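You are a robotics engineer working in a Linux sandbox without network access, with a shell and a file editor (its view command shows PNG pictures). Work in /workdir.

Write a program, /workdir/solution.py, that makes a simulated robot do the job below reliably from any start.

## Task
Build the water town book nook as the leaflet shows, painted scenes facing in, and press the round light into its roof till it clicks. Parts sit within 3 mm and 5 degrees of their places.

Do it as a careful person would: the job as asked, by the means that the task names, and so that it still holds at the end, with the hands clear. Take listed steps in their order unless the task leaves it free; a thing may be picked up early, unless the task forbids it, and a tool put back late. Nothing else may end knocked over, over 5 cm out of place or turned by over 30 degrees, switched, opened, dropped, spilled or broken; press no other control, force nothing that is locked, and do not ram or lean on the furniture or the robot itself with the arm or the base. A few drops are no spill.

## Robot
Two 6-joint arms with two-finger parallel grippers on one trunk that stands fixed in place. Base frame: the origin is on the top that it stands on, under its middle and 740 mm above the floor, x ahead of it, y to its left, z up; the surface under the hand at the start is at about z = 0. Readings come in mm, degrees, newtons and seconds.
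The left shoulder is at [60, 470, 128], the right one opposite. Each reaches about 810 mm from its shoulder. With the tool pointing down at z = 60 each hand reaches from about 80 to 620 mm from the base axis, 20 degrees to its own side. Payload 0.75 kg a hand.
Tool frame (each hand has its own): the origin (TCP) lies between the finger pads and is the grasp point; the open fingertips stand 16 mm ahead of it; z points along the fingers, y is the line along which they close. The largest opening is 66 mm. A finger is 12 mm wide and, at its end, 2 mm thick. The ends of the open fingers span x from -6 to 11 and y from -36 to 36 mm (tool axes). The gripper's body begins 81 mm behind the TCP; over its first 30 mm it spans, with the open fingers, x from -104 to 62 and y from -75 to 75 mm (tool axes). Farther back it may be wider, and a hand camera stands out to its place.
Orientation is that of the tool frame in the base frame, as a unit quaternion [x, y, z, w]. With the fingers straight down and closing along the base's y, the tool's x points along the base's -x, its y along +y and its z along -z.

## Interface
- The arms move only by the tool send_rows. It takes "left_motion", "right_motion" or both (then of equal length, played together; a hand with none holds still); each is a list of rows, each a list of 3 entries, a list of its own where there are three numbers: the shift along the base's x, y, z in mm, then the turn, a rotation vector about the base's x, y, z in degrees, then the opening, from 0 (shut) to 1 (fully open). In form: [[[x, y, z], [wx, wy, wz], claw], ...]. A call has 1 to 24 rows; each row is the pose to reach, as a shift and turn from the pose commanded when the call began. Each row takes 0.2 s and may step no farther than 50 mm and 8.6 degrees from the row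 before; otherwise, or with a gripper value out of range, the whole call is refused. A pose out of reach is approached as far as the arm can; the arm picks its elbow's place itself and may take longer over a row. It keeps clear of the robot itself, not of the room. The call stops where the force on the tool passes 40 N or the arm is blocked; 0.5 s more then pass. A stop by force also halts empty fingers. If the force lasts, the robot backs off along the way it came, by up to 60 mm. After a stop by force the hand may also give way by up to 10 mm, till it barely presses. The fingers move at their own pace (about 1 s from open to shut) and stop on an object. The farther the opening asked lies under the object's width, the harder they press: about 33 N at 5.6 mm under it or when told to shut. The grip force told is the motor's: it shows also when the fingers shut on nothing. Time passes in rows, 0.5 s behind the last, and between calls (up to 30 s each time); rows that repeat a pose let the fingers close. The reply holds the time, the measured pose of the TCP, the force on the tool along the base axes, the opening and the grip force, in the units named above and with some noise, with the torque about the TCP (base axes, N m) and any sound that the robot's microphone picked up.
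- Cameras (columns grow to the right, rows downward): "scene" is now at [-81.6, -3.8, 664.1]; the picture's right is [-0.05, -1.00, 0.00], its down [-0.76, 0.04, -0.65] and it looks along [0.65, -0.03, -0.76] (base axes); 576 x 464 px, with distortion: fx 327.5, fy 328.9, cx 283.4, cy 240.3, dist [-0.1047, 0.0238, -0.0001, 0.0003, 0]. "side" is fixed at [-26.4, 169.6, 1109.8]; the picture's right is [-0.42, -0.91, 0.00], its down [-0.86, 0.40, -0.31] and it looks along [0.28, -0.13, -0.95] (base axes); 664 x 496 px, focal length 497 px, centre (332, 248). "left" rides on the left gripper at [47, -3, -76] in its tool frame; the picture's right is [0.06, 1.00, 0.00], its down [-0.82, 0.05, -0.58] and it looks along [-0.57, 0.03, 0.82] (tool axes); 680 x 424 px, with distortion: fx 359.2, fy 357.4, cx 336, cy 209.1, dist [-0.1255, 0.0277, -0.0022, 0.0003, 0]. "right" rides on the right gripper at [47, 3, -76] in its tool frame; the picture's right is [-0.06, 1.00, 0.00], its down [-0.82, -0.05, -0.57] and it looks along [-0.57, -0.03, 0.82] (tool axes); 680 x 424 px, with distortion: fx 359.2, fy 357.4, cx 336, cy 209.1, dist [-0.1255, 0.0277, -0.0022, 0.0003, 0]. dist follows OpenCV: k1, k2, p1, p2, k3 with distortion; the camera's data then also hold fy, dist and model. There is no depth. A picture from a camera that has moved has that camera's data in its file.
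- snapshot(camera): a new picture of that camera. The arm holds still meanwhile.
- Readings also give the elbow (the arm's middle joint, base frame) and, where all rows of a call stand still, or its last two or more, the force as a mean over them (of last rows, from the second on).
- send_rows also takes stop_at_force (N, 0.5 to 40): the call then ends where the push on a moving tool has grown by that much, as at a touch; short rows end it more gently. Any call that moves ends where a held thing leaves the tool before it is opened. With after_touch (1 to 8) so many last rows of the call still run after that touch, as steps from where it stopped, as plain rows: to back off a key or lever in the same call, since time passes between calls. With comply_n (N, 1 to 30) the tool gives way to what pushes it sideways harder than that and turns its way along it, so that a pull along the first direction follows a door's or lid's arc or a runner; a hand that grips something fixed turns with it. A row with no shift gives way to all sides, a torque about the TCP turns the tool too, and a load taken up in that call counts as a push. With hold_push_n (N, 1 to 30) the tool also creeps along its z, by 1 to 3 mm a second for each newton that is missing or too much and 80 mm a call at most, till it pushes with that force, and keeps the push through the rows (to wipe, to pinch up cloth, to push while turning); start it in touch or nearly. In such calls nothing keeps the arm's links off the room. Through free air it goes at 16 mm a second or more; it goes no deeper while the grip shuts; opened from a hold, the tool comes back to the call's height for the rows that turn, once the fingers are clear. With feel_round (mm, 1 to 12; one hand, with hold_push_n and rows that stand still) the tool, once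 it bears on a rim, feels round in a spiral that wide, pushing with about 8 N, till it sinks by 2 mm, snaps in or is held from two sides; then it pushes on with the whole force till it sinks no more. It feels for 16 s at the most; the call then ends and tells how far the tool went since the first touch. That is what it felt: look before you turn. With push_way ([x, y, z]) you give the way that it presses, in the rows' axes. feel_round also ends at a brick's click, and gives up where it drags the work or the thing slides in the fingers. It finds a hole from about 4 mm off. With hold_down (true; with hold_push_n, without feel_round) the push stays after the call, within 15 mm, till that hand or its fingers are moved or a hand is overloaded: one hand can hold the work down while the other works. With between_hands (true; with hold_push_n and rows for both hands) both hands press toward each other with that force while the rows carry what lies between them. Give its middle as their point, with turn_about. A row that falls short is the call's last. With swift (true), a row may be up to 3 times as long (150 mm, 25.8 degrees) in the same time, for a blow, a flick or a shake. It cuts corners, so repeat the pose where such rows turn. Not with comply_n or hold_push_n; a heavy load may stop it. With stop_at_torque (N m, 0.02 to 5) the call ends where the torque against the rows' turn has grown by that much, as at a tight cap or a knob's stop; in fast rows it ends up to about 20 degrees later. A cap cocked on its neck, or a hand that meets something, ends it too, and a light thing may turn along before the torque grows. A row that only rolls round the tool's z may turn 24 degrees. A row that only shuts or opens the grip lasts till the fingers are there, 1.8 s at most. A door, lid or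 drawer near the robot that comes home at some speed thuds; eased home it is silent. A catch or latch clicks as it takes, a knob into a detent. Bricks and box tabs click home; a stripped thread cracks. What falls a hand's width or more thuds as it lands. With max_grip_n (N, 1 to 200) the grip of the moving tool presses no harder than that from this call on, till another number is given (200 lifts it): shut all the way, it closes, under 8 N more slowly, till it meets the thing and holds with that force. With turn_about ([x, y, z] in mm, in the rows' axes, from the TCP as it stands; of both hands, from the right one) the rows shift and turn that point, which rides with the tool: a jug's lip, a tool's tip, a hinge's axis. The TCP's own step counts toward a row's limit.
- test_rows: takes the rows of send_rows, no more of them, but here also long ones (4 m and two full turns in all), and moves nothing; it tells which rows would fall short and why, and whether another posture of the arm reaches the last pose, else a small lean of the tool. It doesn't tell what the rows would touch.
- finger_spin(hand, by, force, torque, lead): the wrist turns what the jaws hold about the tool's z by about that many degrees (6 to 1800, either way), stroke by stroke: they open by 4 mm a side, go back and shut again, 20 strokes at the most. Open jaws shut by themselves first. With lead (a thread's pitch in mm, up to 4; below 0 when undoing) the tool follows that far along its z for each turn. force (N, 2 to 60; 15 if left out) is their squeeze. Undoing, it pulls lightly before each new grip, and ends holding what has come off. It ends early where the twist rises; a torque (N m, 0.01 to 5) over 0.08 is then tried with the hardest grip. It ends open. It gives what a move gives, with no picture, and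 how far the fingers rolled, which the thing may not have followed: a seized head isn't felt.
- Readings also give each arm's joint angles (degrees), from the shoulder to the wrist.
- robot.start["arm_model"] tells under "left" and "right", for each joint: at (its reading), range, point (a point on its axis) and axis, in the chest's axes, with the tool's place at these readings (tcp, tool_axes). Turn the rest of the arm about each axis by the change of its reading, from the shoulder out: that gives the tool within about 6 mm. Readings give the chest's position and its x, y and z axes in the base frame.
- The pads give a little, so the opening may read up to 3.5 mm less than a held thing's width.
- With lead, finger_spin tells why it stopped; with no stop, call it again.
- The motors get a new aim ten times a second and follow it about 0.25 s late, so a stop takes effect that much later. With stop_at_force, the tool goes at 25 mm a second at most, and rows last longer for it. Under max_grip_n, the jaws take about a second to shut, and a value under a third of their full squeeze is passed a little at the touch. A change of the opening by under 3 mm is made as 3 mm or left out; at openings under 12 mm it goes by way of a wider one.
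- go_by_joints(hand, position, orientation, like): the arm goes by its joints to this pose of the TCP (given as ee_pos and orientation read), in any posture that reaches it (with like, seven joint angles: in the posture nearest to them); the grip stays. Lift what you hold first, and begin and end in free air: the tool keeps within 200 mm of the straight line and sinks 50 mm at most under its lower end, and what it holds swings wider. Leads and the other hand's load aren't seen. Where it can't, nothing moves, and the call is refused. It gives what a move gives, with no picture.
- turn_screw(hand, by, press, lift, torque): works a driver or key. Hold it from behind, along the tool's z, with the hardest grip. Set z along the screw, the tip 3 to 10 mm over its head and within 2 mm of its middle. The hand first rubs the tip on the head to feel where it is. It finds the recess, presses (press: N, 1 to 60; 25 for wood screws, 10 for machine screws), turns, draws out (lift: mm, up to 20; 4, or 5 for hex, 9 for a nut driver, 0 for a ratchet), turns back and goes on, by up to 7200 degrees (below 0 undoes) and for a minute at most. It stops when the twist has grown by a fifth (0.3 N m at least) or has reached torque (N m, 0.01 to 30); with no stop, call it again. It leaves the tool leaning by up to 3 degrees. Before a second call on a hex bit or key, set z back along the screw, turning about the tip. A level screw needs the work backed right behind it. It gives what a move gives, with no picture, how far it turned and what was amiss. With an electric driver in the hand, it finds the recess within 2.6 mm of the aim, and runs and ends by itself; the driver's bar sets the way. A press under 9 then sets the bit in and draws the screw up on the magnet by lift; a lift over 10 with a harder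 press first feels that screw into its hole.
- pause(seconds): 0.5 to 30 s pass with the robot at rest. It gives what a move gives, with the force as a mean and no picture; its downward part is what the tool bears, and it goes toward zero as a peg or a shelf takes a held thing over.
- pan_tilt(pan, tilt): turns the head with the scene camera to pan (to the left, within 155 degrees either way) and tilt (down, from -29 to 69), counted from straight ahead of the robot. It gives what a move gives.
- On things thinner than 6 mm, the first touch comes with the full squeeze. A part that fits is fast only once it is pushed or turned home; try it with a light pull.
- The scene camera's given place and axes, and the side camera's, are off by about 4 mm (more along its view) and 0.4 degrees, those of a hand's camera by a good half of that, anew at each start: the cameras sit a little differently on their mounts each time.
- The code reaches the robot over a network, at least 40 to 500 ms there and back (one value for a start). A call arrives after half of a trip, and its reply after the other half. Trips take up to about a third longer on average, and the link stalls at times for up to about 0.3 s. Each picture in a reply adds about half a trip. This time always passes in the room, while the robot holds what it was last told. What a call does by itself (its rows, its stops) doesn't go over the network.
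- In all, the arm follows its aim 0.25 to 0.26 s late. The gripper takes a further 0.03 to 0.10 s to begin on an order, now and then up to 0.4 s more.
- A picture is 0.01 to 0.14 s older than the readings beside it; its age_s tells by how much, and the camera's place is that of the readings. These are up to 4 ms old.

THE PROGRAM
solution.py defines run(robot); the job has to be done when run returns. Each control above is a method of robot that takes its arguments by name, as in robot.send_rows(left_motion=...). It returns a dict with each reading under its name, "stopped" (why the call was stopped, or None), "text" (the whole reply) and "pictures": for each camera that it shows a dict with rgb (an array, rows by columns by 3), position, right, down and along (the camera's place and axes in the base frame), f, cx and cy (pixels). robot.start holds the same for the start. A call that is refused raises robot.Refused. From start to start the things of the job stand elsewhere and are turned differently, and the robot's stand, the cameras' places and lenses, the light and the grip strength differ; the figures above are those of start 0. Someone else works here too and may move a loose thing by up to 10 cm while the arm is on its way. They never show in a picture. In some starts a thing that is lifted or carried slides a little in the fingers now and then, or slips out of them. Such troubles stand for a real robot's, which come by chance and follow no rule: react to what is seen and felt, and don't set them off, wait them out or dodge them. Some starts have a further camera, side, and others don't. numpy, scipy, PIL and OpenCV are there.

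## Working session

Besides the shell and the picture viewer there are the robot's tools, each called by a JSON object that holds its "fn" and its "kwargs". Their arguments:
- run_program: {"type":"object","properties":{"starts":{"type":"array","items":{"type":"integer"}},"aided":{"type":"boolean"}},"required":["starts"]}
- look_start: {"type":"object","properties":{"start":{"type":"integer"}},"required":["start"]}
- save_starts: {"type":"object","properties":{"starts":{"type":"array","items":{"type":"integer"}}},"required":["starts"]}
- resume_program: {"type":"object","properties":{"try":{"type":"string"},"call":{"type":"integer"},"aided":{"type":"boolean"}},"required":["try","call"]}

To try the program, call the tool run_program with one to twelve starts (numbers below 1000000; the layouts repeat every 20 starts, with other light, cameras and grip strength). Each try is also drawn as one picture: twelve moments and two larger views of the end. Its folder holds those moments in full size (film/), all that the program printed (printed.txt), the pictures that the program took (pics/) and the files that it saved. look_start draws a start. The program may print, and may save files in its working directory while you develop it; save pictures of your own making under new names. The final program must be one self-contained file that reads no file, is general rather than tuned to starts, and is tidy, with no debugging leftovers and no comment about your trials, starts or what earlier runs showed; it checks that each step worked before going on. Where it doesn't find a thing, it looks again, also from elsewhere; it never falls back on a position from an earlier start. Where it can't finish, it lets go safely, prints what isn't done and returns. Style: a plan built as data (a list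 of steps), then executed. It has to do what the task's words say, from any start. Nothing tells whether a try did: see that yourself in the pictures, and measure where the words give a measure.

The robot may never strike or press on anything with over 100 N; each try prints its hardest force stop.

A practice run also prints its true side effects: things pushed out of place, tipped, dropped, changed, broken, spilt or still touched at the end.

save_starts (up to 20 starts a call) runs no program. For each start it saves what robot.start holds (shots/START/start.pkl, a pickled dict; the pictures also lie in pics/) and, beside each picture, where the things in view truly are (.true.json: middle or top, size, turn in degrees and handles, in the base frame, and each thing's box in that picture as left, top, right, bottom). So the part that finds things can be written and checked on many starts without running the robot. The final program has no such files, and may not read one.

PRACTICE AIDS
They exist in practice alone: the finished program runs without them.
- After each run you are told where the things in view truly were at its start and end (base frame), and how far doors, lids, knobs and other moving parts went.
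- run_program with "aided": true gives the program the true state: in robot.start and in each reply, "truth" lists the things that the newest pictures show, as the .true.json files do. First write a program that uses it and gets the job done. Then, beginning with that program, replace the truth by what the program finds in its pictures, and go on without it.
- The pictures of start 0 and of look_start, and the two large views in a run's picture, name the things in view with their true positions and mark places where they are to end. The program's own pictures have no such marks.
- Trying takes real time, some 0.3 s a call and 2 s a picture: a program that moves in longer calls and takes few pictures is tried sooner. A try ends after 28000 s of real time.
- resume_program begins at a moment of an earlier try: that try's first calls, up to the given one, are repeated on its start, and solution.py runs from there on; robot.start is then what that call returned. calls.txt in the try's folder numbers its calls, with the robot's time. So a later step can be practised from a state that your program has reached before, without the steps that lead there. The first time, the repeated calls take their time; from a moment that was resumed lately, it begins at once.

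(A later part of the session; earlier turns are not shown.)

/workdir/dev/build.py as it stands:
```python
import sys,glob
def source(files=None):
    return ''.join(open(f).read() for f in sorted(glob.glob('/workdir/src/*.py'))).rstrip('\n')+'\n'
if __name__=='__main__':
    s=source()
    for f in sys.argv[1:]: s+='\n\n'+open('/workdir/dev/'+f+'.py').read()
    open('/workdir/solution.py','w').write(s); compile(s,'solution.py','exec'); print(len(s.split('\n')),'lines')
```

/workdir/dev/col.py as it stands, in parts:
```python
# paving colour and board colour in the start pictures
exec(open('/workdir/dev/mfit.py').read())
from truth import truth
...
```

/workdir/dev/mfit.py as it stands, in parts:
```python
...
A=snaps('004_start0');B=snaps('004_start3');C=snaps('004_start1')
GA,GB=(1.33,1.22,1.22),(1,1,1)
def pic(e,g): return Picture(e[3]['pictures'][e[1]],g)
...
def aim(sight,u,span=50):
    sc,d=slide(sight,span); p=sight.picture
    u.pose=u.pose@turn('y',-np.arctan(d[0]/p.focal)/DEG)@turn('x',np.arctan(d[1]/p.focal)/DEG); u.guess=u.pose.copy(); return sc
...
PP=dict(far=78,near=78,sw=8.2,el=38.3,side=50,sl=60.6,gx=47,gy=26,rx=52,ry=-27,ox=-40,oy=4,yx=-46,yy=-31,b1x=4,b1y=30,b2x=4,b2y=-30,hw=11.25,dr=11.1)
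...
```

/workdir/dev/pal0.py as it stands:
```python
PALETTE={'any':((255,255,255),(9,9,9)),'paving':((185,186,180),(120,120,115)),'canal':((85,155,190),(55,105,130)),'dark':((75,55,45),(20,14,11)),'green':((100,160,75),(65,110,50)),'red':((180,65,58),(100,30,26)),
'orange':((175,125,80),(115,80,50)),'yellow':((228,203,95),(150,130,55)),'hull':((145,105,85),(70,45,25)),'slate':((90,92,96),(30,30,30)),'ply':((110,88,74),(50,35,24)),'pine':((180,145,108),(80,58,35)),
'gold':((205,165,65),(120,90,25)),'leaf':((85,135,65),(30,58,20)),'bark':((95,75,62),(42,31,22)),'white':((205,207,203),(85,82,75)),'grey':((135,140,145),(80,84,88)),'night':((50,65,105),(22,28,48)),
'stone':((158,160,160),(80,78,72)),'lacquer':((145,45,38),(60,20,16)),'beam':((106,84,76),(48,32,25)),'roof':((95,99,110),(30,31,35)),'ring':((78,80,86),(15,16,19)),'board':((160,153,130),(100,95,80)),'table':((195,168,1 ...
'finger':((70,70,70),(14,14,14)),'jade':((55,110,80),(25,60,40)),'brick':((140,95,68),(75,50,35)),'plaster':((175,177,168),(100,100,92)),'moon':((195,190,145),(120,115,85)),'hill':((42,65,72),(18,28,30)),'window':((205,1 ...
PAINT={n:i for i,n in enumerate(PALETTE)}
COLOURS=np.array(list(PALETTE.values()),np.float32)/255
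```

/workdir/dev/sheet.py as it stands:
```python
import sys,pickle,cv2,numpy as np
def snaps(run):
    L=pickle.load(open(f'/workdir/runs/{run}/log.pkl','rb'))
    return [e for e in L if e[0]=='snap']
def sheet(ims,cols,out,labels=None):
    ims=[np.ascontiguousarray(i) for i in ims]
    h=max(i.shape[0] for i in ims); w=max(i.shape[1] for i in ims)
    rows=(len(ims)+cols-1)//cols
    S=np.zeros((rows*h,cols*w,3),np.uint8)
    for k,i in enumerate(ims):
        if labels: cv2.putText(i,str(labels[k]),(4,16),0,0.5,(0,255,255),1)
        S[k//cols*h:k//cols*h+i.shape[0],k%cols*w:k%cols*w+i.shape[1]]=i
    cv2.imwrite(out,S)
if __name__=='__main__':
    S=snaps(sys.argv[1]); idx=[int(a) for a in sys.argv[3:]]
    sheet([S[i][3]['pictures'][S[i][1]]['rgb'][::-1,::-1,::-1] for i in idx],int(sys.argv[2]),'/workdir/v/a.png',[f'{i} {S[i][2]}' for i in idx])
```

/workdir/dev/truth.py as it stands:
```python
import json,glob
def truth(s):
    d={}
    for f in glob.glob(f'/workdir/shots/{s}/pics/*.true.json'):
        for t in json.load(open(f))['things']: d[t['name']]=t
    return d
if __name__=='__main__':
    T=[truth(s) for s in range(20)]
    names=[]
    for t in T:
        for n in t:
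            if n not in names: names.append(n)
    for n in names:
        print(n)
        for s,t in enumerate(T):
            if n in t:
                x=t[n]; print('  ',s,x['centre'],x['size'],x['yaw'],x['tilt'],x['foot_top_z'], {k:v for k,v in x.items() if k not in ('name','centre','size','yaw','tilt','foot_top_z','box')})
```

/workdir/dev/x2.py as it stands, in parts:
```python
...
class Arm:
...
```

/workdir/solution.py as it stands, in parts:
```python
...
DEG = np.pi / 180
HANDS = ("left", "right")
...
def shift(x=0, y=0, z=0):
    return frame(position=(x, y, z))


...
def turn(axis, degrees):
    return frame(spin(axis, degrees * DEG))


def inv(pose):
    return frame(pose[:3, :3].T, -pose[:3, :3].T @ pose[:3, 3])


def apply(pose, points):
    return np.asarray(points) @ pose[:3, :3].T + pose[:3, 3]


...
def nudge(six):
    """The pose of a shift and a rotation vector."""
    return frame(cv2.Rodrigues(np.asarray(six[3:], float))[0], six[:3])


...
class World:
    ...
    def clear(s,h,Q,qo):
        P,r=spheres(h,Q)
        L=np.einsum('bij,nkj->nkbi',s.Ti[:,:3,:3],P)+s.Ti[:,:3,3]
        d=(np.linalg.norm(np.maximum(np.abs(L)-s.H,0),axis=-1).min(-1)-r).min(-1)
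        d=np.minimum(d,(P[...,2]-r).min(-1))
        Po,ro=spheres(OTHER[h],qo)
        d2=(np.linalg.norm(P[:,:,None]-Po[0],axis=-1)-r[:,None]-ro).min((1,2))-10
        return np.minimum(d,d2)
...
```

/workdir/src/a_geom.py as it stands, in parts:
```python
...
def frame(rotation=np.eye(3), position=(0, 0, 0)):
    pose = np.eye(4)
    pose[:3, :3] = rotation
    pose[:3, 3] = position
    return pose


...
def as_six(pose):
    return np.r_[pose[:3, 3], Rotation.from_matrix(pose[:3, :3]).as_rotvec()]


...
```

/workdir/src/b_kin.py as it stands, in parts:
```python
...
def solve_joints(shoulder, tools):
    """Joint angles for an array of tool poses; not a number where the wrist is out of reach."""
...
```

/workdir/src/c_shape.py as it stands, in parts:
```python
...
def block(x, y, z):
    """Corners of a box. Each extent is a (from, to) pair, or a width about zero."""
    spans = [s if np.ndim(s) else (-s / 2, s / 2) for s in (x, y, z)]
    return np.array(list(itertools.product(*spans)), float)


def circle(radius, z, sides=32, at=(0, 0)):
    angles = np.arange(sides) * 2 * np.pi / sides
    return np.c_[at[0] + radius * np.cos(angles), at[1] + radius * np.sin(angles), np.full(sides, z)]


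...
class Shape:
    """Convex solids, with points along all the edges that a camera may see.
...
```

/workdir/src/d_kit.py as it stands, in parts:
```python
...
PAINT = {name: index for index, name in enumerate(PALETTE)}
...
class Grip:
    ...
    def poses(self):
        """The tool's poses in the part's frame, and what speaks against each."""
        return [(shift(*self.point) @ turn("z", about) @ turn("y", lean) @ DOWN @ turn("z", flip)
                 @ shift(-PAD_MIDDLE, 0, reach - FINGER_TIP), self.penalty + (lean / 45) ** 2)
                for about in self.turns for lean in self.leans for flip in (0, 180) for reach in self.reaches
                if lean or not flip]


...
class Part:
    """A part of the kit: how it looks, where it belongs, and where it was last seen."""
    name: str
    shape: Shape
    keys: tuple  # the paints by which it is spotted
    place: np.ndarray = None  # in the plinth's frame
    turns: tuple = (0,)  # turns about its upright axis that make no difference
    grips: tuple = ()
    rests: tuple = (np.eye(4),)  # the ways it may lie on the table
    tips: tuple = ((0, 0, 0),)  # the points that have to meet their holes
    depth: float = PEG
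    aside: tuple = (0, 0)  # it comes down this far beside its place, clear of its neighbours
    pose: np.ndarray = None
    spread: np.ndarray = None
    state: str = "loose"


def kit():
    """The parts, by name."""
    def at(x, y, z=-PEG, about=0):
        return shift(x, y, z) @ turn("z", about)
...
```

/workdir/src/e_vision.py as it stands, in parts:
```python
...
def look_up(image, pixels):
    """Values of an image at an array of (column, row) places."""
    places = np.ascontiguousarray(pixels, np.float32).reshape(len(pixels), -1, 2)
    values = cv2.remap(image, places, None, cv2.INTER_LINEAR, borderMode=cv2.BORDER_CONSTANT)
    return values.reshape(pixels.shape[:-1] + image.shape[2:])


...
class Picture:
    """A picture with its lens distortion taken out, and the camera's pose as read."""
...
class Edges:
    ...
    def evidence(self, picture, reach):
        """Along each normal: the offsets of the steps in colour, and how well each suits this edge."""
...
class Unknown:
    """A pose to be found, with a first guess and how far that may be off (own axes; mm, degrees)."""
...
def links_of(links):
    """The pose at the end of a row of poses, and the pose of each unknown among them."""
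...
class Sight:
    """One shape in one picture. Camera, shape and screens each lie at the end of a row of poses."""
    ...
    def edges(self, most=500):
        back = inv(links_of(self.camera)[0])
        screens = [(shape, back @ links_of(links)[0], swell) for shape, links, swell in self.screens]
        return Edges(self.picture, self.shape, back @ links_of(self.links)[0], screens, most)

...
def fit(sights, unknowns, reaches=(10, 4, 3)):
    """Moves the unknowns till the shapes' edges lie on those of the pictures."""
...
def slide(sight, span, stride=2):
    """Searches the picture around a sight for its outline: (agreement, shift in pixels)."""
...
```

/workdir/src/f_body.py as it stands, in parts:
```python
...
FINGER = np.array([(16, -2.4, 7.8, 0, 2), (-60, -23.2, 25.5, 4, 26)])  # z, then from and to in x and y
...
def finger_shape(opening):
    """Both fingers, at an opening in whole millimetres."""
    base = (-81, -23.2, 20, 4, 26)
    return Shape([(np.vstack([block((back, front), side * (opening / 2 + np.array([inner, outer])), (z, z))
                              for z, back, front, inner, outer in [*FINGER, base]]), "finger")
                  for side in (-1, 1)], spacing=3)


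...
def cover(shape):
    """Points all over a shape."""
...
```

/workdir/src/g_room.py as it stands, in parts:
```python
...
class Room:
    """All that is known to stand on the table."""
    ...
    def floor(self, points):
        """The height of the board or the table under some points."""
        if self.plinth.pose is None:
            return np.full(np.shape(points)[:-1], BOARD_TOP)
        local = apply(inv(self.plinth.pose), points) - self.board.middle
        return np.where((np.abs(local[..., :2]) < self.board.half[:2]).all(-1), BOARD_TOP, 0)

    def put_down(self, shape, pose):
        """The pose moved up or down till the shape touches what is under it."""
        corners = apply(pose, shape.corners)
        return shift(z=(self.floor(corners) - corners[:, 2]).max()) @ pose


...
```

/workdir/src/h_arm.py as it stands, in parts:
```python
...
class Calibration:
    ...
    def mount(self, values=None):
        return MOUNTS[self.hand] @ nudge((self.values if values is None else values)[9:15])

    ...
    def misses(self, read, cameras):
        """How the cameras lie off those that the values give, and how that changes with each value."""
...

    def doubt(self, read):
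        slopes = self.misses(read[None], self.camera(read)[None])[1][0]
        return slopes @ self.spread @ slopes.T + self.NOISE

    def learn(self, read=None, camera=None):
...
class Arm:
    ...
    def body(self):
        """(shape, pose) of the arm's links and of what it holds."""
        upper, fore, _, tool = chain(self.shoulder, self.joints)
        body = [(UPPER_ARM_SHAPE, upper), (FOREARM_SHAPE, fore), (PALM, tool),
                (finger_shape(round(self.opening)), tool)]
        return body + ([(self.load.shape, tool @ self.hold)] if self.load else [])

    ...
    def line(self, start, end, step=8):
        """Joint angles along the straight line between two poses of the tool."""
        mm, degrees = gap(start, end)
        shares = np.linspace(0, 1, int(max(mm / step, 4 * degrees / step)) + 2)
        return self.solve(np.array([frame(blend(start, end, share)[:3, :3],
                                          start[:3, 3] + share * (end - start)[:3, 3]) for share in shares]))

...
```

```bash
cd /workdir && cat > /tmp/t.py <<'E'
import sys,pickle; sys.path.insert(0,'/workdir/dev')
import build; exec(build.source())
np.set_printoptions(suppress=True,linewidth=200,precision=2)
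for run in ('004_start0','004_start3'):
    L=pickle.load(open(f'/workdir/runs/{run}/log.pkl','rb')); last=None; n=0
    for e in L:
        if e[0]=='move': last=e[3]
        elif e[1] in HANDS and n<14:
            h=e[1]; T=frame(Rotation.from_quat(last[h+'_orientation']).as_matrix(),last[h+'_ee_pos']); p=Picture(e[3]['pictures'][h])
            d=as_six(inv(MOUNTS[h])@inv(T)@p.read); d[3:]/=DEG; n+=1
            base=(p.read@inv(MOUNTS[h]))[:3,3]-T[:3,3]
            q=solve_joints(SHOULDERS[h],T)/DEG
            print(run,h,d,base,q,last[h+'_joint angles'],np.percentile(p.rgb,[50,95]))
E
python /tmp/t.py
```

```text
004_start0 right [-0.95  0.11  0.04 -0.06  0.03  0.01] [ 0.3  -0.87  0.01] [ 53.44  42.62  34.52  14.43 113.76  48.38] [53.5, 42.7, 0.0, 34.5, 14.4, 113.8, 48.4] [ 82. 146.]
004_start0 right [-0.95 -1.14 -0.64 -0.1  -0.01 -0.04] [ 0.88 -1.2  -0.23] [ 53.34  18.13  81.02   6.47  76.5  -37.77] [53.4, 18.2, 0.0, 81.0, 6.4, 76.5, -37.8] [ 87. 141.]
004_start0 right [-0.73 -0.19  0.5   0.01  0.01  0.07] [ 0.24 -0.7  -0.48] [ 73.89  18.9   81.93 -18.35  74.17  77.93] [73.9, 19.0, 0.0, 81.9, -18.3, 74.2, 77.9] [101. 189.]
004_start0 right [-0.53 -1.26 -0.44  0.01 -0.01  0.05] [ 1.2  -0.58 -0.59] [ 49.82  28.94  62.98   8.84  89.82 -85.29] [49.9, 29.1, 0.0, 62.8, 8.7, 89.9, -85.2] [ 89. 170.]
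004_start0 right [-1.23 -0.42 -0.13 -0.04 -0.05 -0.01] [ 0.67 -1.14 -0.31] [ 66.12  -0.61 115.14 -13.96  40.33  29.51] [66.1, -0.6, 0.0, 115.0, -14.0, 40.5, 29.5] [ 97. 163.]
004_start0 right [-0.3   0.45  0.2  -0.04 -0.02 -0.07] [ 0.23 -0.59 -0.08] [45.7  38.1  64.01 21.26 80.4  76.31] [45.7, 38.3, 0.0, 63.8, 21.2, 80.5, 76.2] [ 91. 152.]
004_start0 right [-1.11 -0.39  0.    0.04  0.02 -0.05] [ 0.39 -1.11 -0.1 ] [ 60.39  47.03  47.05   6.43 105.26  16.76] [60.4, 47.3, 0.0, 46.7, 6.4, 105.5, 16.7] [ 94. 151.]
004_start0 right [-0.91 -0.04  0.56 -0.06 -0.03 -0.05] [ 0.43 -0.99 -0.31] [ 73.17  23.56  88.59 -19.4   64.29  80.76] [73.2, 23.7, 0.0, 88.4, -19.4, 64.4, 80.7] [ 89. 171.]
004_start0 right [-1.19 -0.83 -0.78 -0.14  0.06  0.01] [ 1.04 -1.03 -0.07] [ 50.1   23.74  87.39  14.97  57.5  -46.88] [50.1, 23.8, 0.0, 87.3, 15.1, 57.5, -47.0] [ 80. 147.]
004_start0 right [-1.19 -0.32 -0.25  0.07  0.1  -0.02] [ 0.65 -0.83 -0.46] [  80.36  -23.18  161.82 -106.89   17.63  123.93] [80.4, -23.1, 0.0, 161.7, -106.2, 17.6, 123.2] [ 94. 153.]
004_start0 right [-1.38 -0.73 -0.12 -0.04  0.01  0.06] [ 0.68 -1.36 -0.15] [ 64.37  11.19 103.25   3.09  78.88   7.29] [64.4, 11.3, 0.0, 103.2, 3.1, 78.9, 7.3] [ 90. 147.]
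004_start0 right [-0.22 -1.02 -0.92 -0.11  0.02  0.01] [ 1.03 -0.56 -0.47] [  40.83    5.86  120.2    34.3    69.11 -122.06] [40.8, 6.0, 0.0, 120.1, 34.3, 69.2, -122.1] [ 80. 146.]
004_start0 right [-0.41 -1.22 -0.87 -0.14  0.05 -0.  ] [ 0.99 -0.87 -0.31] [ 55.31 -19.66 146.71  31.56  27.58 -95.69] [55.2, -19.6, 0.0, 146.7, 31.7, 27.6, -96.0] [ 72. 145.]
004_start0 right [ 0.08  0.11  0.86 -0.04  0.02  0.03] [ 0.79 -0.19 -0.36] [  96.44  -13.85  151.81  -74.66   40.17 -153.17] [96.4, -13.8, 0.0, 151.7, -74.6, 40.2, -153.3] [ 82. 168.]
004_start3 left [ 0.73 -1.05 -0.25 -0.01 -0.09 -0.05] [-0.96  0.7  -0.29] [-60.32  45.64  28.59  -9.18 106.85 -51.97] [60.3, 45.6, 0.0, 28.8, 9.2, 106.7, 51.9] [118. 199.]
004_start3 left [ 0.25 -0.45 -0.57  0.08 -0.1  -0.01] [ 0.04  0.82 -0.03] [-56.47  25.3   72.4   -8.75  73.19  35.07] [56.5, 25.5, 0.0, 72.1, 8.7, 73.4, -35.2] [108. 189.]
004_start3 left [ 0.15 -0.35 -0.78  0.12 -0.02 -0.02] [-0.96  0.08  0.04] [-76.3   34.34  58.16  18.22  83.79 -77.23] [76.3, 34.5, 0.0, 58.0, -18.1, 83.9, 77.1] [ 98. 192.]
004_start3 left [ 0.08 -0.99 -0.6   0.01  0.02 -0.02] [-0.68  0.74 -0.6 ] [-71.01  11.58 100.22  16.34  44.69 -35.06] [71.0, 11.7, 0.0, 100.2, -16.4, 44.7, 35.1] [101. 201.]
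004_start3 left [ 0.44 -0.1  -0.24  0.01  0.04 -0.  ] [-0.33  0.18 -0.43] [-110.47   16.55  127.31   72.91   66.69  164.13] [110.5, 16.6, 0.0, 127.2, -72.9, 66.7, -164.2] [ 94. 190.]
004_start3 left [ 1.   -0.89 -0.18  0.05 -0.03 -0.05] [-1.26  0.48 -0.19] [-64.64  14.96 102.69 -14.81  63.5  -78.27] [64.6, 15.0, 0.0, 102.6, 14.9, 63.5, 78.2] [110. 184.]
004_start3 left [-0.27 -0.4  -0.26  0.07  0.01 -0.09] [-0.4   0.32 -0.38] [-60.62  -0.15 140.47 -87.03  24.06  99.53] [60.6, -0.1, 0.0, 140.3, 86.6, 24.1, -99.2] [100. 181.]
004_start3 left [ 0.45 -0.65 -0.76 -0.05 -0.03 -0.07] [-0.86  0.54 -0.14] [-76.94  -1.77 133.15   8.41  17.38 -74.02] [77.0, -1.7, 0.0, 133.1, -8.6, 17.4, 74.2] [107. 191.]
004_start3 left [ 0.8  -0.04 -0.53  0.03 -0.09  0.03] [-0.59  0.58 -0.16] [ -91.62   11.75  117.46   57.9    63.26 -132.38] [91.6, 11.8, 0.0, 117.4, -57.9, 63.2, 132.3] [110. 188.]
004_start3 left [-0.25 -0.38 -0.56 -0.03 -0.15 -0.07] [-0.52  0.6  -0.2 ] [-42.41  -3.43 133.67 -63.38  35.74  97.12] [42.4, -3.3, 0.0, 133.6, 63.4, 35.9, -97.2] [111. 194.]
004_start3 left [ 0.22 -0.68 -0.53  0.04 -0.08  0.06] [-0.56  0.64 -0.34] [-67.61  -2.89 121.45  12.4   40.69 -30.32] [67.6, -2.8, 0.0, 121.3, -12.4, 40.8, 30.1] [105. 199.]
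004_start3 left [ 0.09 -0.73 -0.28  0.11  0.01 -0.03] [-0.64  0.7  -0.01] [-59.63  26.7   75.11  -4.62  94.13 -14.17] [59.6, 26.9, 0.0, 74.9, 4.6, 94.3, 14.2] [105. 183.]
004_start3 left [ 0.76  0.1  -0.49  0.1  -0.11 -0.03] [-0.52  0.58  0.03] [-70.79  19.64  97.85  50.28  57.45 -96.5 ] [70.8, 19.7, 0.0, 97.8, -50.2, 57.4, 96.3] [ 76. 173.]
004_start3 left [ 0.46 -0.43 -0.64  0.01 -0.12 -0.03] [-0.55  0.56 -0.23] [-59.24   8.34 111.9   36.1   31.5  -56.6 ] [59.2, 8.4, 0.0, 111.8, -36.0, 31.5, 56.4] [ 79. 191.]
```

```bash
cd /workdir
cat > src/i_eyes.py <<'E'
# ------------------------------------------------------------------ looking

PAVING = np.array([(x, y, 0) for x in (-62, -25, -12, 20, 32, 66) for y in (-40, 40)], float)


class View:
    """A picture, the pose of its camera, and the robot's body as it stood then."""

    def __init__(self, room, name, picture, camera):
        self.room, self.name, self.picture, self.camera = room, name, picture, camera
        self.arm = room.arms.get(name)
        self.body = []
        for arm in room.arms.values():
            if arm is self.arm:
                self.read, self.opening = arm.read, round(arm.opening)
                self.body += [(shape, [camera, inv(camera.pose) @ pose], 1.5) for shape, pose in arm.body()[3:]]
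            else:
                self.body += [(shape, [pose], 4) for shape, pose in arm.body()]
        self.paints = {}

    def screens(self, without):
        ground = (self.room.board, self.room.plinth.shape)
        things = [(shape, [pose], 0 if shape in ground else 1) for shape, pose in self.room.things()]
        return [screen for screen in things + self.body if screen[0] is not without]

    def sight(self, shape, links):
        return Sight(self.picture, [self.camera], shape, links, self.screens(shape))

    def pixels(self, points):
        return self.picture.pixels(apply(inv(self.camera.pose), points))

    def scale(self, point):
        """Pixels to a millimetre at this point."""
        return self.picture.focal / np.linalg.norm(point - self.camera.pose[:3, 3])

    def point_at(self, pixel, height):
        ray = self.camera.pose[:3, :3] @ np.r_[pixel - self.picture.centre, self.picture.focal]
        return self.camera.pose[:3, 3] + ray * (height - self.camera.pose[2, 3]) / min(ray[2], -1)

    def likeness(self, paint):
        if paint not in self.paints:
            self.paints[paint] = likeness(self.picture.colours, np.array(PAINT[paint])).astype(np.float32)
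        return self.paints[paint]

    def uncovered(self, without):
        """1 where neither the robot nor a known part fills the picture."""
        free = self.picture.valid.astype(np.float32)
        for shape, links, _ in self.screens(without):
            pose = inv(self.camera.pose) @ links_of(links)[0]
            for corners in shape.solids * (shape is not self.room.board):
                corners = apply(pose, corners)
                if corners[:, 2].mean() > 5:
                    outline = np.clip(self.picture.pixels(corners), -3000, 3000).astype(np.int32)
                    cv2.fillConvexPoly(free, cv2.convexHull(outline), 0)
        return cv2.erode(free, np.ones((3, 3)))


class Eyes:
    """Takes pictures and finds the parts in them."""

    def __init__(self, robot, room):
        self.robot, self.room = robot, room
        self.gains = {}

    def take(self, name):
        data = self.robot.snapshot(camera=name)["pictures"][name]
        gain = self.gains.get(name, np.full(3, 170 / max(np.percentile(data["rgb"], 95), 1)))
        picture, arm = Picture(data, gain), self.room.arms.get(name)
        if arm is None:
            return View(self.room, name, picture, Unknown(picture.read, 4, 0.4))
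        camera = Unknown(arm.pose @ arm.calibration.mount(), spread=arm.calibration.doubt(arm.read[None])[0])
        return View(self.room, name, picture, camera)

    def balance(self, view):
        """Sets a camera's colours by the plinth's paving."""
        seen = look_up(view.picture.rgb, view.pixels(apply(self.room.plinth.pose, PAVING))[None])[0]
        lit = np.median(seen[np.argsort(seen.sum(1))[4:]], axis=0)
        self.gains[view.name] = np.array([179, 180, 174]) / np.maximum(lit, 20)
        view.picture.balance(self.gains[view.name])
        view.paints.clear()

    def orient(self, view):
        """Finds the camera's pose by the plinth. Tells whether that worked."""
        plinth, camera, focal = self.room.plinth, view.camera, view.picture.focal
        sight = view.sight(plinth.shape, [plinth.pose])
        doubt = np.sqrt(np.diag(camera.doubt))
        span = view.scale(plinth.pose[:3, 3]) * doubt[:2].max() + focal * doubt[3:5].max()
        if span > 8:
            right, down = slide(sight, int(2.5 * span), 3)[1] / focal
            camera.pose = camera.pose @ nudge([0, 0, 0, down, -right, 0])
        fit([sight], [camera], (18, 10, 6, 3, 3) if span > 4 else (8, 3, 3))
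        return sight.match > 0.55 and sight.length > 300

    def spots(self, part, views, height):
        """Places on the table where a part's paints show at this height, likeliest first."""
        grid = np.stack(np.meshgrid(np.arange(*TABLE[0], 4.0), np.arange(*TABLE[1], 4.0), [0]), -1)[:, :, 0]
        grid[..., 2] = self.room.floor(grid) + height
        shown, seen = np.zeros((2,) + grid.shape[:2], np.float32)
        for view in views:
            pixels, free = view.pixels(grid), view.uncovered(part.shape)
            shown += look_up(free * np.max([view.likeness(paint) for paint in part.keys], axis=0), pixels)
            seen += look_up(free, pixels)
        width = max(np.median(part.shape.half) / 8, 1)
        score = cv2.GaussianBlur(shown / (seen + 0.7), (0, 0), width)
        peaks = (score == cv2.dilate(score, np.ones((2 * int(2 * width) + 7,) * 2))) & (score > 0.03)
        return grid[peaks][np.argsort(-score[peaks])]

    def sweep(self, part, spot, view, rest):
        """(agreement, pose) for each way that a part may be turned, lying about a spot."""
        scale, key = view.scale(spot), part.key_point()
        stride = max(1, round(scale * part.shape.radius / 16))
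        span = stride * round(scale * (9 + 0.25 * part.shape.radius) / stride + 1)
        period = 360 / len(part.turns) if abs(rest[2, 2]) > 0.9 else 360
        guesses = []
        for about in np.arange(0, period, 12):
            pose = shift(*spot) @ turn("z", about) @ rest @ shift(*-key)
            pose = self.room.put_down(part.shape, pose)
            agreement, slid = slide(view.sight(part.shape, [pose]), span, stride)
            point = apply(pose, key)
            guesses.append((agreement, shift(*view.point_at(view.pixels(point) + slid, point[2]) - point) @ pose))
        return guesses

    def measure(self, part, pose, views, mm=(6, 6, 2), degrees=(4, 4, 8), reaches=(10, 5, 3)):
        """Fits a part to some views, whose cameras may give a little: (match, length, middle, sights)."""
        middle = apply(pose, part.shape.middle)
        unknown = Unknown(shift(*middle), mm, degrees)
        sights = [view.sight(part.shape, [unknown, shift(*-middle) @ pose]) for view in views]
        sights = [sight for sight in sights if len(sight.edges(40)) > 8]
        for sight in sights:
            camera = sight.camera[0]
            sight.camera = [Unknown(camera.pose, spread=camera.spread)]
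        fit(sights, [unknown] + [sight.camera[0] for sight in sights], reaches)
        length = sum(sight.length for sight in sights)
        match = sum(sight.match * sight.length for sight in sights) / (length + 30)
        return match, unknown.pose @ shift(*-middle) @ pose, sights
E
python - <<'E'
import re
s=open('/workdir/src/h_arm.py').read()
s=s.replace('''    def doubt(self, read):
        slopes = self.misses(read[None], self.camera(read)[None])[1][0]
        return slopes @ self.spread @ slopes.T + self.NOISE
''','''    def doubt(self, reads):
        """How far the camera may be off, for each of some readings."""
        slopes = self.misses(reads, self.camera(reads))[1]
        return slopes @ self.spread @ slopes.swapaxes(1, 2) + self.NOISE
''')
open('/workdir/src/h_arm.py','w').write(s)
s=open('/workdir/src/d_kit.py').read()
s=s.replace('''    state: str = "loose"
''','''    state: str = "loose"

    def key_point(self):
        """The middle of what is painted in its first key."""
        return self.shape.points[(self.shape.colours == PAINT[self.keys[0]]).any(1)].mean(0)
''')
open('/workdir/src/d_kit.py','w').write(s)
s=open('/workdir/src/f_body.py').read()
s=s.replace('''    return Shape([(np.vstack([block((back, front), side * (opening / 2 + np.array([inner, outer])), (z, z))
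                              for z, back, front, inner, outer in [*FINGER, base]]), "finger")
                  for side in (-1, 1)], spacing=3)
''','''    shape = Shape([(np.vstack([block((back, front), side * (opening / 2 + np.array([inner, outer])), (z, z))
                               for z, back, front, inner, outer in [*FINGER, base]]), "finger")
                   for side in (-1, 1)], spacing=3)
    shape.sharp[:] = False
    return shape
''')
open('/workdir/src/f_body.py','w').write(s)
E
cat > /tmp/t.py <<'E'
import sys,pickle,time; sys.path.insert(0,'/workdir/dev')
import build; t=time.time(); exec(build.source())
r=Room(); print(time.time()-t)
for p in r.parts.values(): print(p.name,len(p.shape.points),len(p.shape.planes),len(cover(p.shape)),sum(len(g.poses()) for g in p.grips), p.key_point().round(1) if p.name!='plinth' else '')
E
python /tmp/t.py
```

```text
0.45879578590393066
plinth 924 6 615 0 
leaflet 612 7 4929 0 [105.    0.  103.9]
tree 1396 140 126 456 [-0.  -0.  71.5]
pagoda 1372 96 122 76 [ 0.   0.  43.9]
bridge 460 72 82 118 [ 0.   0.  26.6]
boat 340 26 41 68 [ 0.   0.  18.5]
lamp 396 30 41 152 [ 0.   0.  67.2]
sky 416 12 143 90 [ -2.5   0.  123.3]
green wall 464 26 187 90 [-2.5  0.  75.5]
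red wall 464 26 187 90 [-2.5  0.  75.5]
gate 616 12 168 90 [ -2.5  -0.  100.8]
beam 1188 162 112 38 [ 0.   0.  35.5]
roof 768 40 423 720 [ 0. -0.  7.]
light 800 98 91 720 [ 0.   0.  13.6]
```

```bash
cd /workdir && cat > /tmp/t.py <<'E'
exec(open('/workdir/dev/mfit.py').read())
T=shift(320,-35,31); sh=plinth(PP); ims=[]
for e,g in((A[1],GA),(B[1],GB)):
    p=pic(e,g); c=Unknown(p.read,1,1); S=Sight(p,[c],sh,[T]); aim(S,c,60); c=Unknown(c.pose,10,3); S=Sight(p,[c],sh,[T]); fit([S],[c],(18,10,6,3,3)); print(S.match)
    k=3.5; X,Y=np.meshgrid(np.arange(110,-110,-1/k),np.arange(80,-80,-1/k),indexing='ij')
    u=p.pixels(apply(inv(c.pose)@T,np.stack([X,Y,0*X],-1))).astype(np.float32)
    im=cv2.remap(np.ascontiguousarray(p.rgb[:,:,::-1]),u,None,cv2.INTER_CUBIC); im=(255*(im/255.)**.7).astype(np.uint8)
    for x in range(-100,101,20): cv2.line(im,(0,int((110-x)*k)),(14,int((110-x)*k)),(255,0,255),1); cv2.putText(im,str(x),(15,int((110-x)*k)+4),0,.4,(0,255,255))
    for y in range(-60,61,10): cv2.line(im,(int((80-y)*k),0),(int((80-y)*k),110),(255,0,255),1); cv2.putText(im,str(y),(int((80-y)*k),12),0,.4,(0,255,255))
    ims.append(im)
sheet(ims,2,'v/b.png')
E
python /tmp/t.py
```

```text
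0.779507288758827
0.8025779902414178
```

View /workdir/v/b.png

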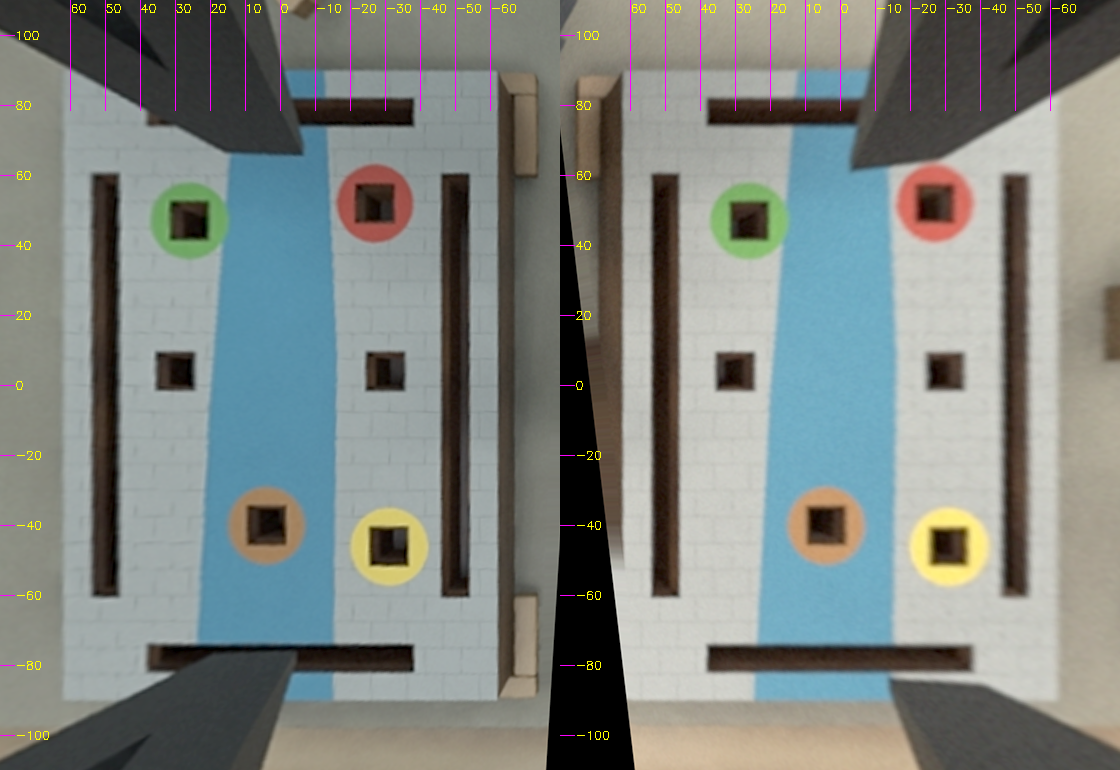

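```bash
cd /workdir && python - <<'E'
s=open('/workdir/src/d_kit.py').read()
s=s.replace('''        """The middle of what is painted in its first key."""
        return self.shape.points[(self.shape.colours == PAINT[self.keys[0]]).any(1)].mean(0)
''','''        """The middle of what is painted in its first key."""
        painted = (self.shape.colours == PAINT[self.keys[0]]).any(1)
        return self.shape.points[painted].mean(0) if painted.any() else self.shape.middle
''')
open('/workdir/src/d_kit.py','w').write(s)
E
cat >> src/i_eyes.py <<'E'

    def search(self, part, views):
        """The pose on the table that best explains the views, and how well: (match, pose)."""
        best, key = (0.0, None), part.key_point()
        for rank in range(4):
            guesses = []
            for rest in part.rests:
                height = apply(rest, key)[2] - apply(rest, part.shape.corners)[:, 2].min()
                for spot in self.spots(part, views, height)[rank:rank + 1]:
                    view = max(views, key=lambda view: view.worth(part, spot))
                    guesses += self.sweep(part, spot, view, rest)
            guesses.sort(key=lambda guess: -guess[0])
            for _, pose in guesses[:3]:
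                give = 0.3 if part.shape.radius > 80 else 4
                match, pose, _ = self.measure(part, pose, views, (8, 8, give / 2), (give, give, 8))
                best = max(best, (match, pose), key=lambda found: found[0])
            if best[0] > 0.7:
                break
        return best
E
python - <<'E'
s=open('/workdir/src/i_eyes.py').read()
s=s.replace('''    def likeness(self, paint):''','''    def worth(self, part, spot):
        """How well a part at this spot would show."""
        around = spot + circle(0.6 * np.median(part.shape.half), 0, 8)
        return look_up(self.uncovered(part.shape), self.pixels(around)[None]).mean() ** 2 * self.scale(spot)

    def likeness(self, paint):''')
s=s.replace('''        free = self.picture.valid.astype(np.float32)
        for shape, links, _ in self.screens(without):
''','''        screens = self.screens(without)
        if self.mask[0] == [id(links[-1]) for _, links, _ in screens]:
            return self.mask[1]
        free = self.picture.valid.astype(np.float32)
        for shape, links, _ in screens:
''')
s=s.replace('''        return cv2.erode(free, np.ones((3, 3)))
''','''        self.mask = [id(links[-1]) for _, links, _ in screens], cv2.erode(free, np.ones((3, 3))), screens
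        return self.mask[1]
''')
s=s.replace("        self.paints = {}\n","        self.paints, self.mask = {}, [None]\n")
open('/workdir/src/i_eyes.py','w').write(s)
E
cat > dev/lib.py <<'E'
import sys,pickle,time,glob,json,os; sys.path.insert(0,'/workdir/dev')
import build; exec(build.source())
from truth import truth
from sheet import sheet
np.set_printoptions(suppress=True,linewidth=200,precision=2)
exec(open('/workdir/dev/names.py').read())
def overlay(view,sights,gamma=.7,z=1):
    p=view.picture; im=np.ascontiguousarray((255*np.clip(p.rgb/255.,0,1)**gamma).astype(np.uint8)[:,:,::-1])
    if z!=1: im=cv2.resize(im,None,fx=z,fy=z,interpolation=cv2.INTER_CUBIC)
    for s in sights:
        e=s.edges(1500)
        if not len(e): continue
        o,st=e.evidence(p,3); good=(st*np.exp(-.5*o**2)).max(1)
        for u,g in zip((e.pixels+.5)*z-.5,good): cv2.circle(im,(int(round(u[0])),int(round(u[1]))),0 if z<3 else 1,(0,255,0) if g>.25 else (255,0,255),-1)
    return im
def closeup(sights,box=360,gamma=.7,pad=12,dots=True):
    p=sights[0].picture; im=np.ascontiguousarray((255*np.clip(p.rgb/255.,0,1)**gamma).astype(np.uint8)[:,:,::-1])
    E=[s.edges(1500) for s in sights]
    px=p.pixels(apply(inv(links_of(sights[0].camera)[0])@links_of(sights[0].links)[0],sights[0].shape.corners)); px=np.clip(px,0,p.size)
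    lo,hi=px.min(0)-pad,px.max(0)+pad; z=box/(hi-lo).max(); c=(lo+hi)/2
    f=-1 if links_of(sights[0].camera)[0][2,1]>0 else 1
    M=np.array([[f*z,0,box/2-f*z*c[0]],[0,f*z,box/2-f*z*c[1]]])
    out=cv2.warpAffine(im,M,(box,box),flags=cv2.INTER_CUBIC)
    for e in E:
        if not len(e) or not dots: continue
        o,s=e.evidence(p,3); good=(s*np.exp(-.5*o**2)).max(1)
        for u,g in zip(e.pixels@M[:,:2].T+M[:,2],good): cv2.circle(out,(int(round(u[0])),int(round(u[1]))),1 if z>2.5 else 0,(0,255,0) if g>.25 else (255,0,255),-1)
    return out
E
cat > dev/names.py <<'E'
NAMES={'plinth':'nook plinth','leaflet':'book nook leaflet','tree':'willow tree','pagoda':'red pagoda','bridge':'arched bridge','boat':'canal boat','lamp':'lamp post','sky':'night sky panel','green wall':'green side wall','red wall':'red side wall','gate':'moon gate panel','beam':'lantern beam','roof':'nook roof','light':'round light'}
def miss_of(part,pose,t):
    """centre error (mm), tilt (found, true), yaw error"""
    d=apply(pose,part.shape.middle)-t['centre']; tilt=np.arccos(np.clip(pose[2,2],-1,1))/DEG
    yaw=np.arctan2(pose[1,0],pose[0,0])/DEG-t['yaw']-(180 if 'wall' in part.name else 90); per=360/len(part.turns)
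    return d.round(1),round(tilt),t['tilt'],round((yaw+per/2)%per-per/2)
E
cat > dev/t1.py <<'E'
exec(open('/workdir/dev/lib.py').read())
class R:
    def __init__(s,st): s.start=st
    def snapshot(s,camera): return s.start
ims=[]
for s in map(int,sys.argv[1:]):
    rob=R(pickle.load(open(f'/workdir/shots/{s}/start.pkl','rb'))); room=Room(); [Arm(rob,h,room) for h in HANDS]; eyes=Eyes(rob,room); T=truth(s)
    v=eyes.take('scene'); S=[]
    for n in ('plinth','sky','gate','green wall','red wall','roof','leaflet'):
        t=time.time(); p=room.parts[n]; m,pose=eyes.search(p,[v])
        print(s,n,round(m,2),*(miss_of(p,pose,T[NAMES[n]]) if pose is not None else ()),round(time.time()-t,1))
        if m>.4: p.pose=pose; S.append(v.sight(p.shape,[pose]))
        if n=='plinth': eyes.balance(v)
    ims.append(overlay(v,S)[80:420])
sheet(ims,2,'/workdir/v/a.png')
E
python dev/t1.py 0 1 2 3
```

```text
0 plinth 0.4 [-3.3 -3.3 -0. ] 0 0 0 0.5
0 sky 0.81 [ 0.1 -2.  -0. ] 0 0 179 0.4
0 gate 0.82 [ 345.9 -281.2   -9. ] 0 0 -90 0.3
0 green wall 0.28 [ 179.7 -661.    -0. ] 0 0 -90 1.1
0 red wall 0.56 [-0.4 -4.6 -0. ] 0 0 1 1.2
0 roof 0.78 [-0.1 -0.7 -0. ] 0 0 0 0.2
0 leaflet 0.57 [-152.4  900.4   -0.5] 0 0 90 0.7
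1 plinth 0.31 [-8.4 -3.6  0. ] 0 0 0 0.8Traceback (most recent call last):
  File "/workdir/dev/t1.py", line 13, in <module>
    if n=='plinth': eyes.balance(v)
                    ~~~~~~~~~~~~^^^
  File "<string>", line 1231, in balance
  File "<string>", line 60, in apply
TypeError: 'NoneType' object is not subscriptable
```

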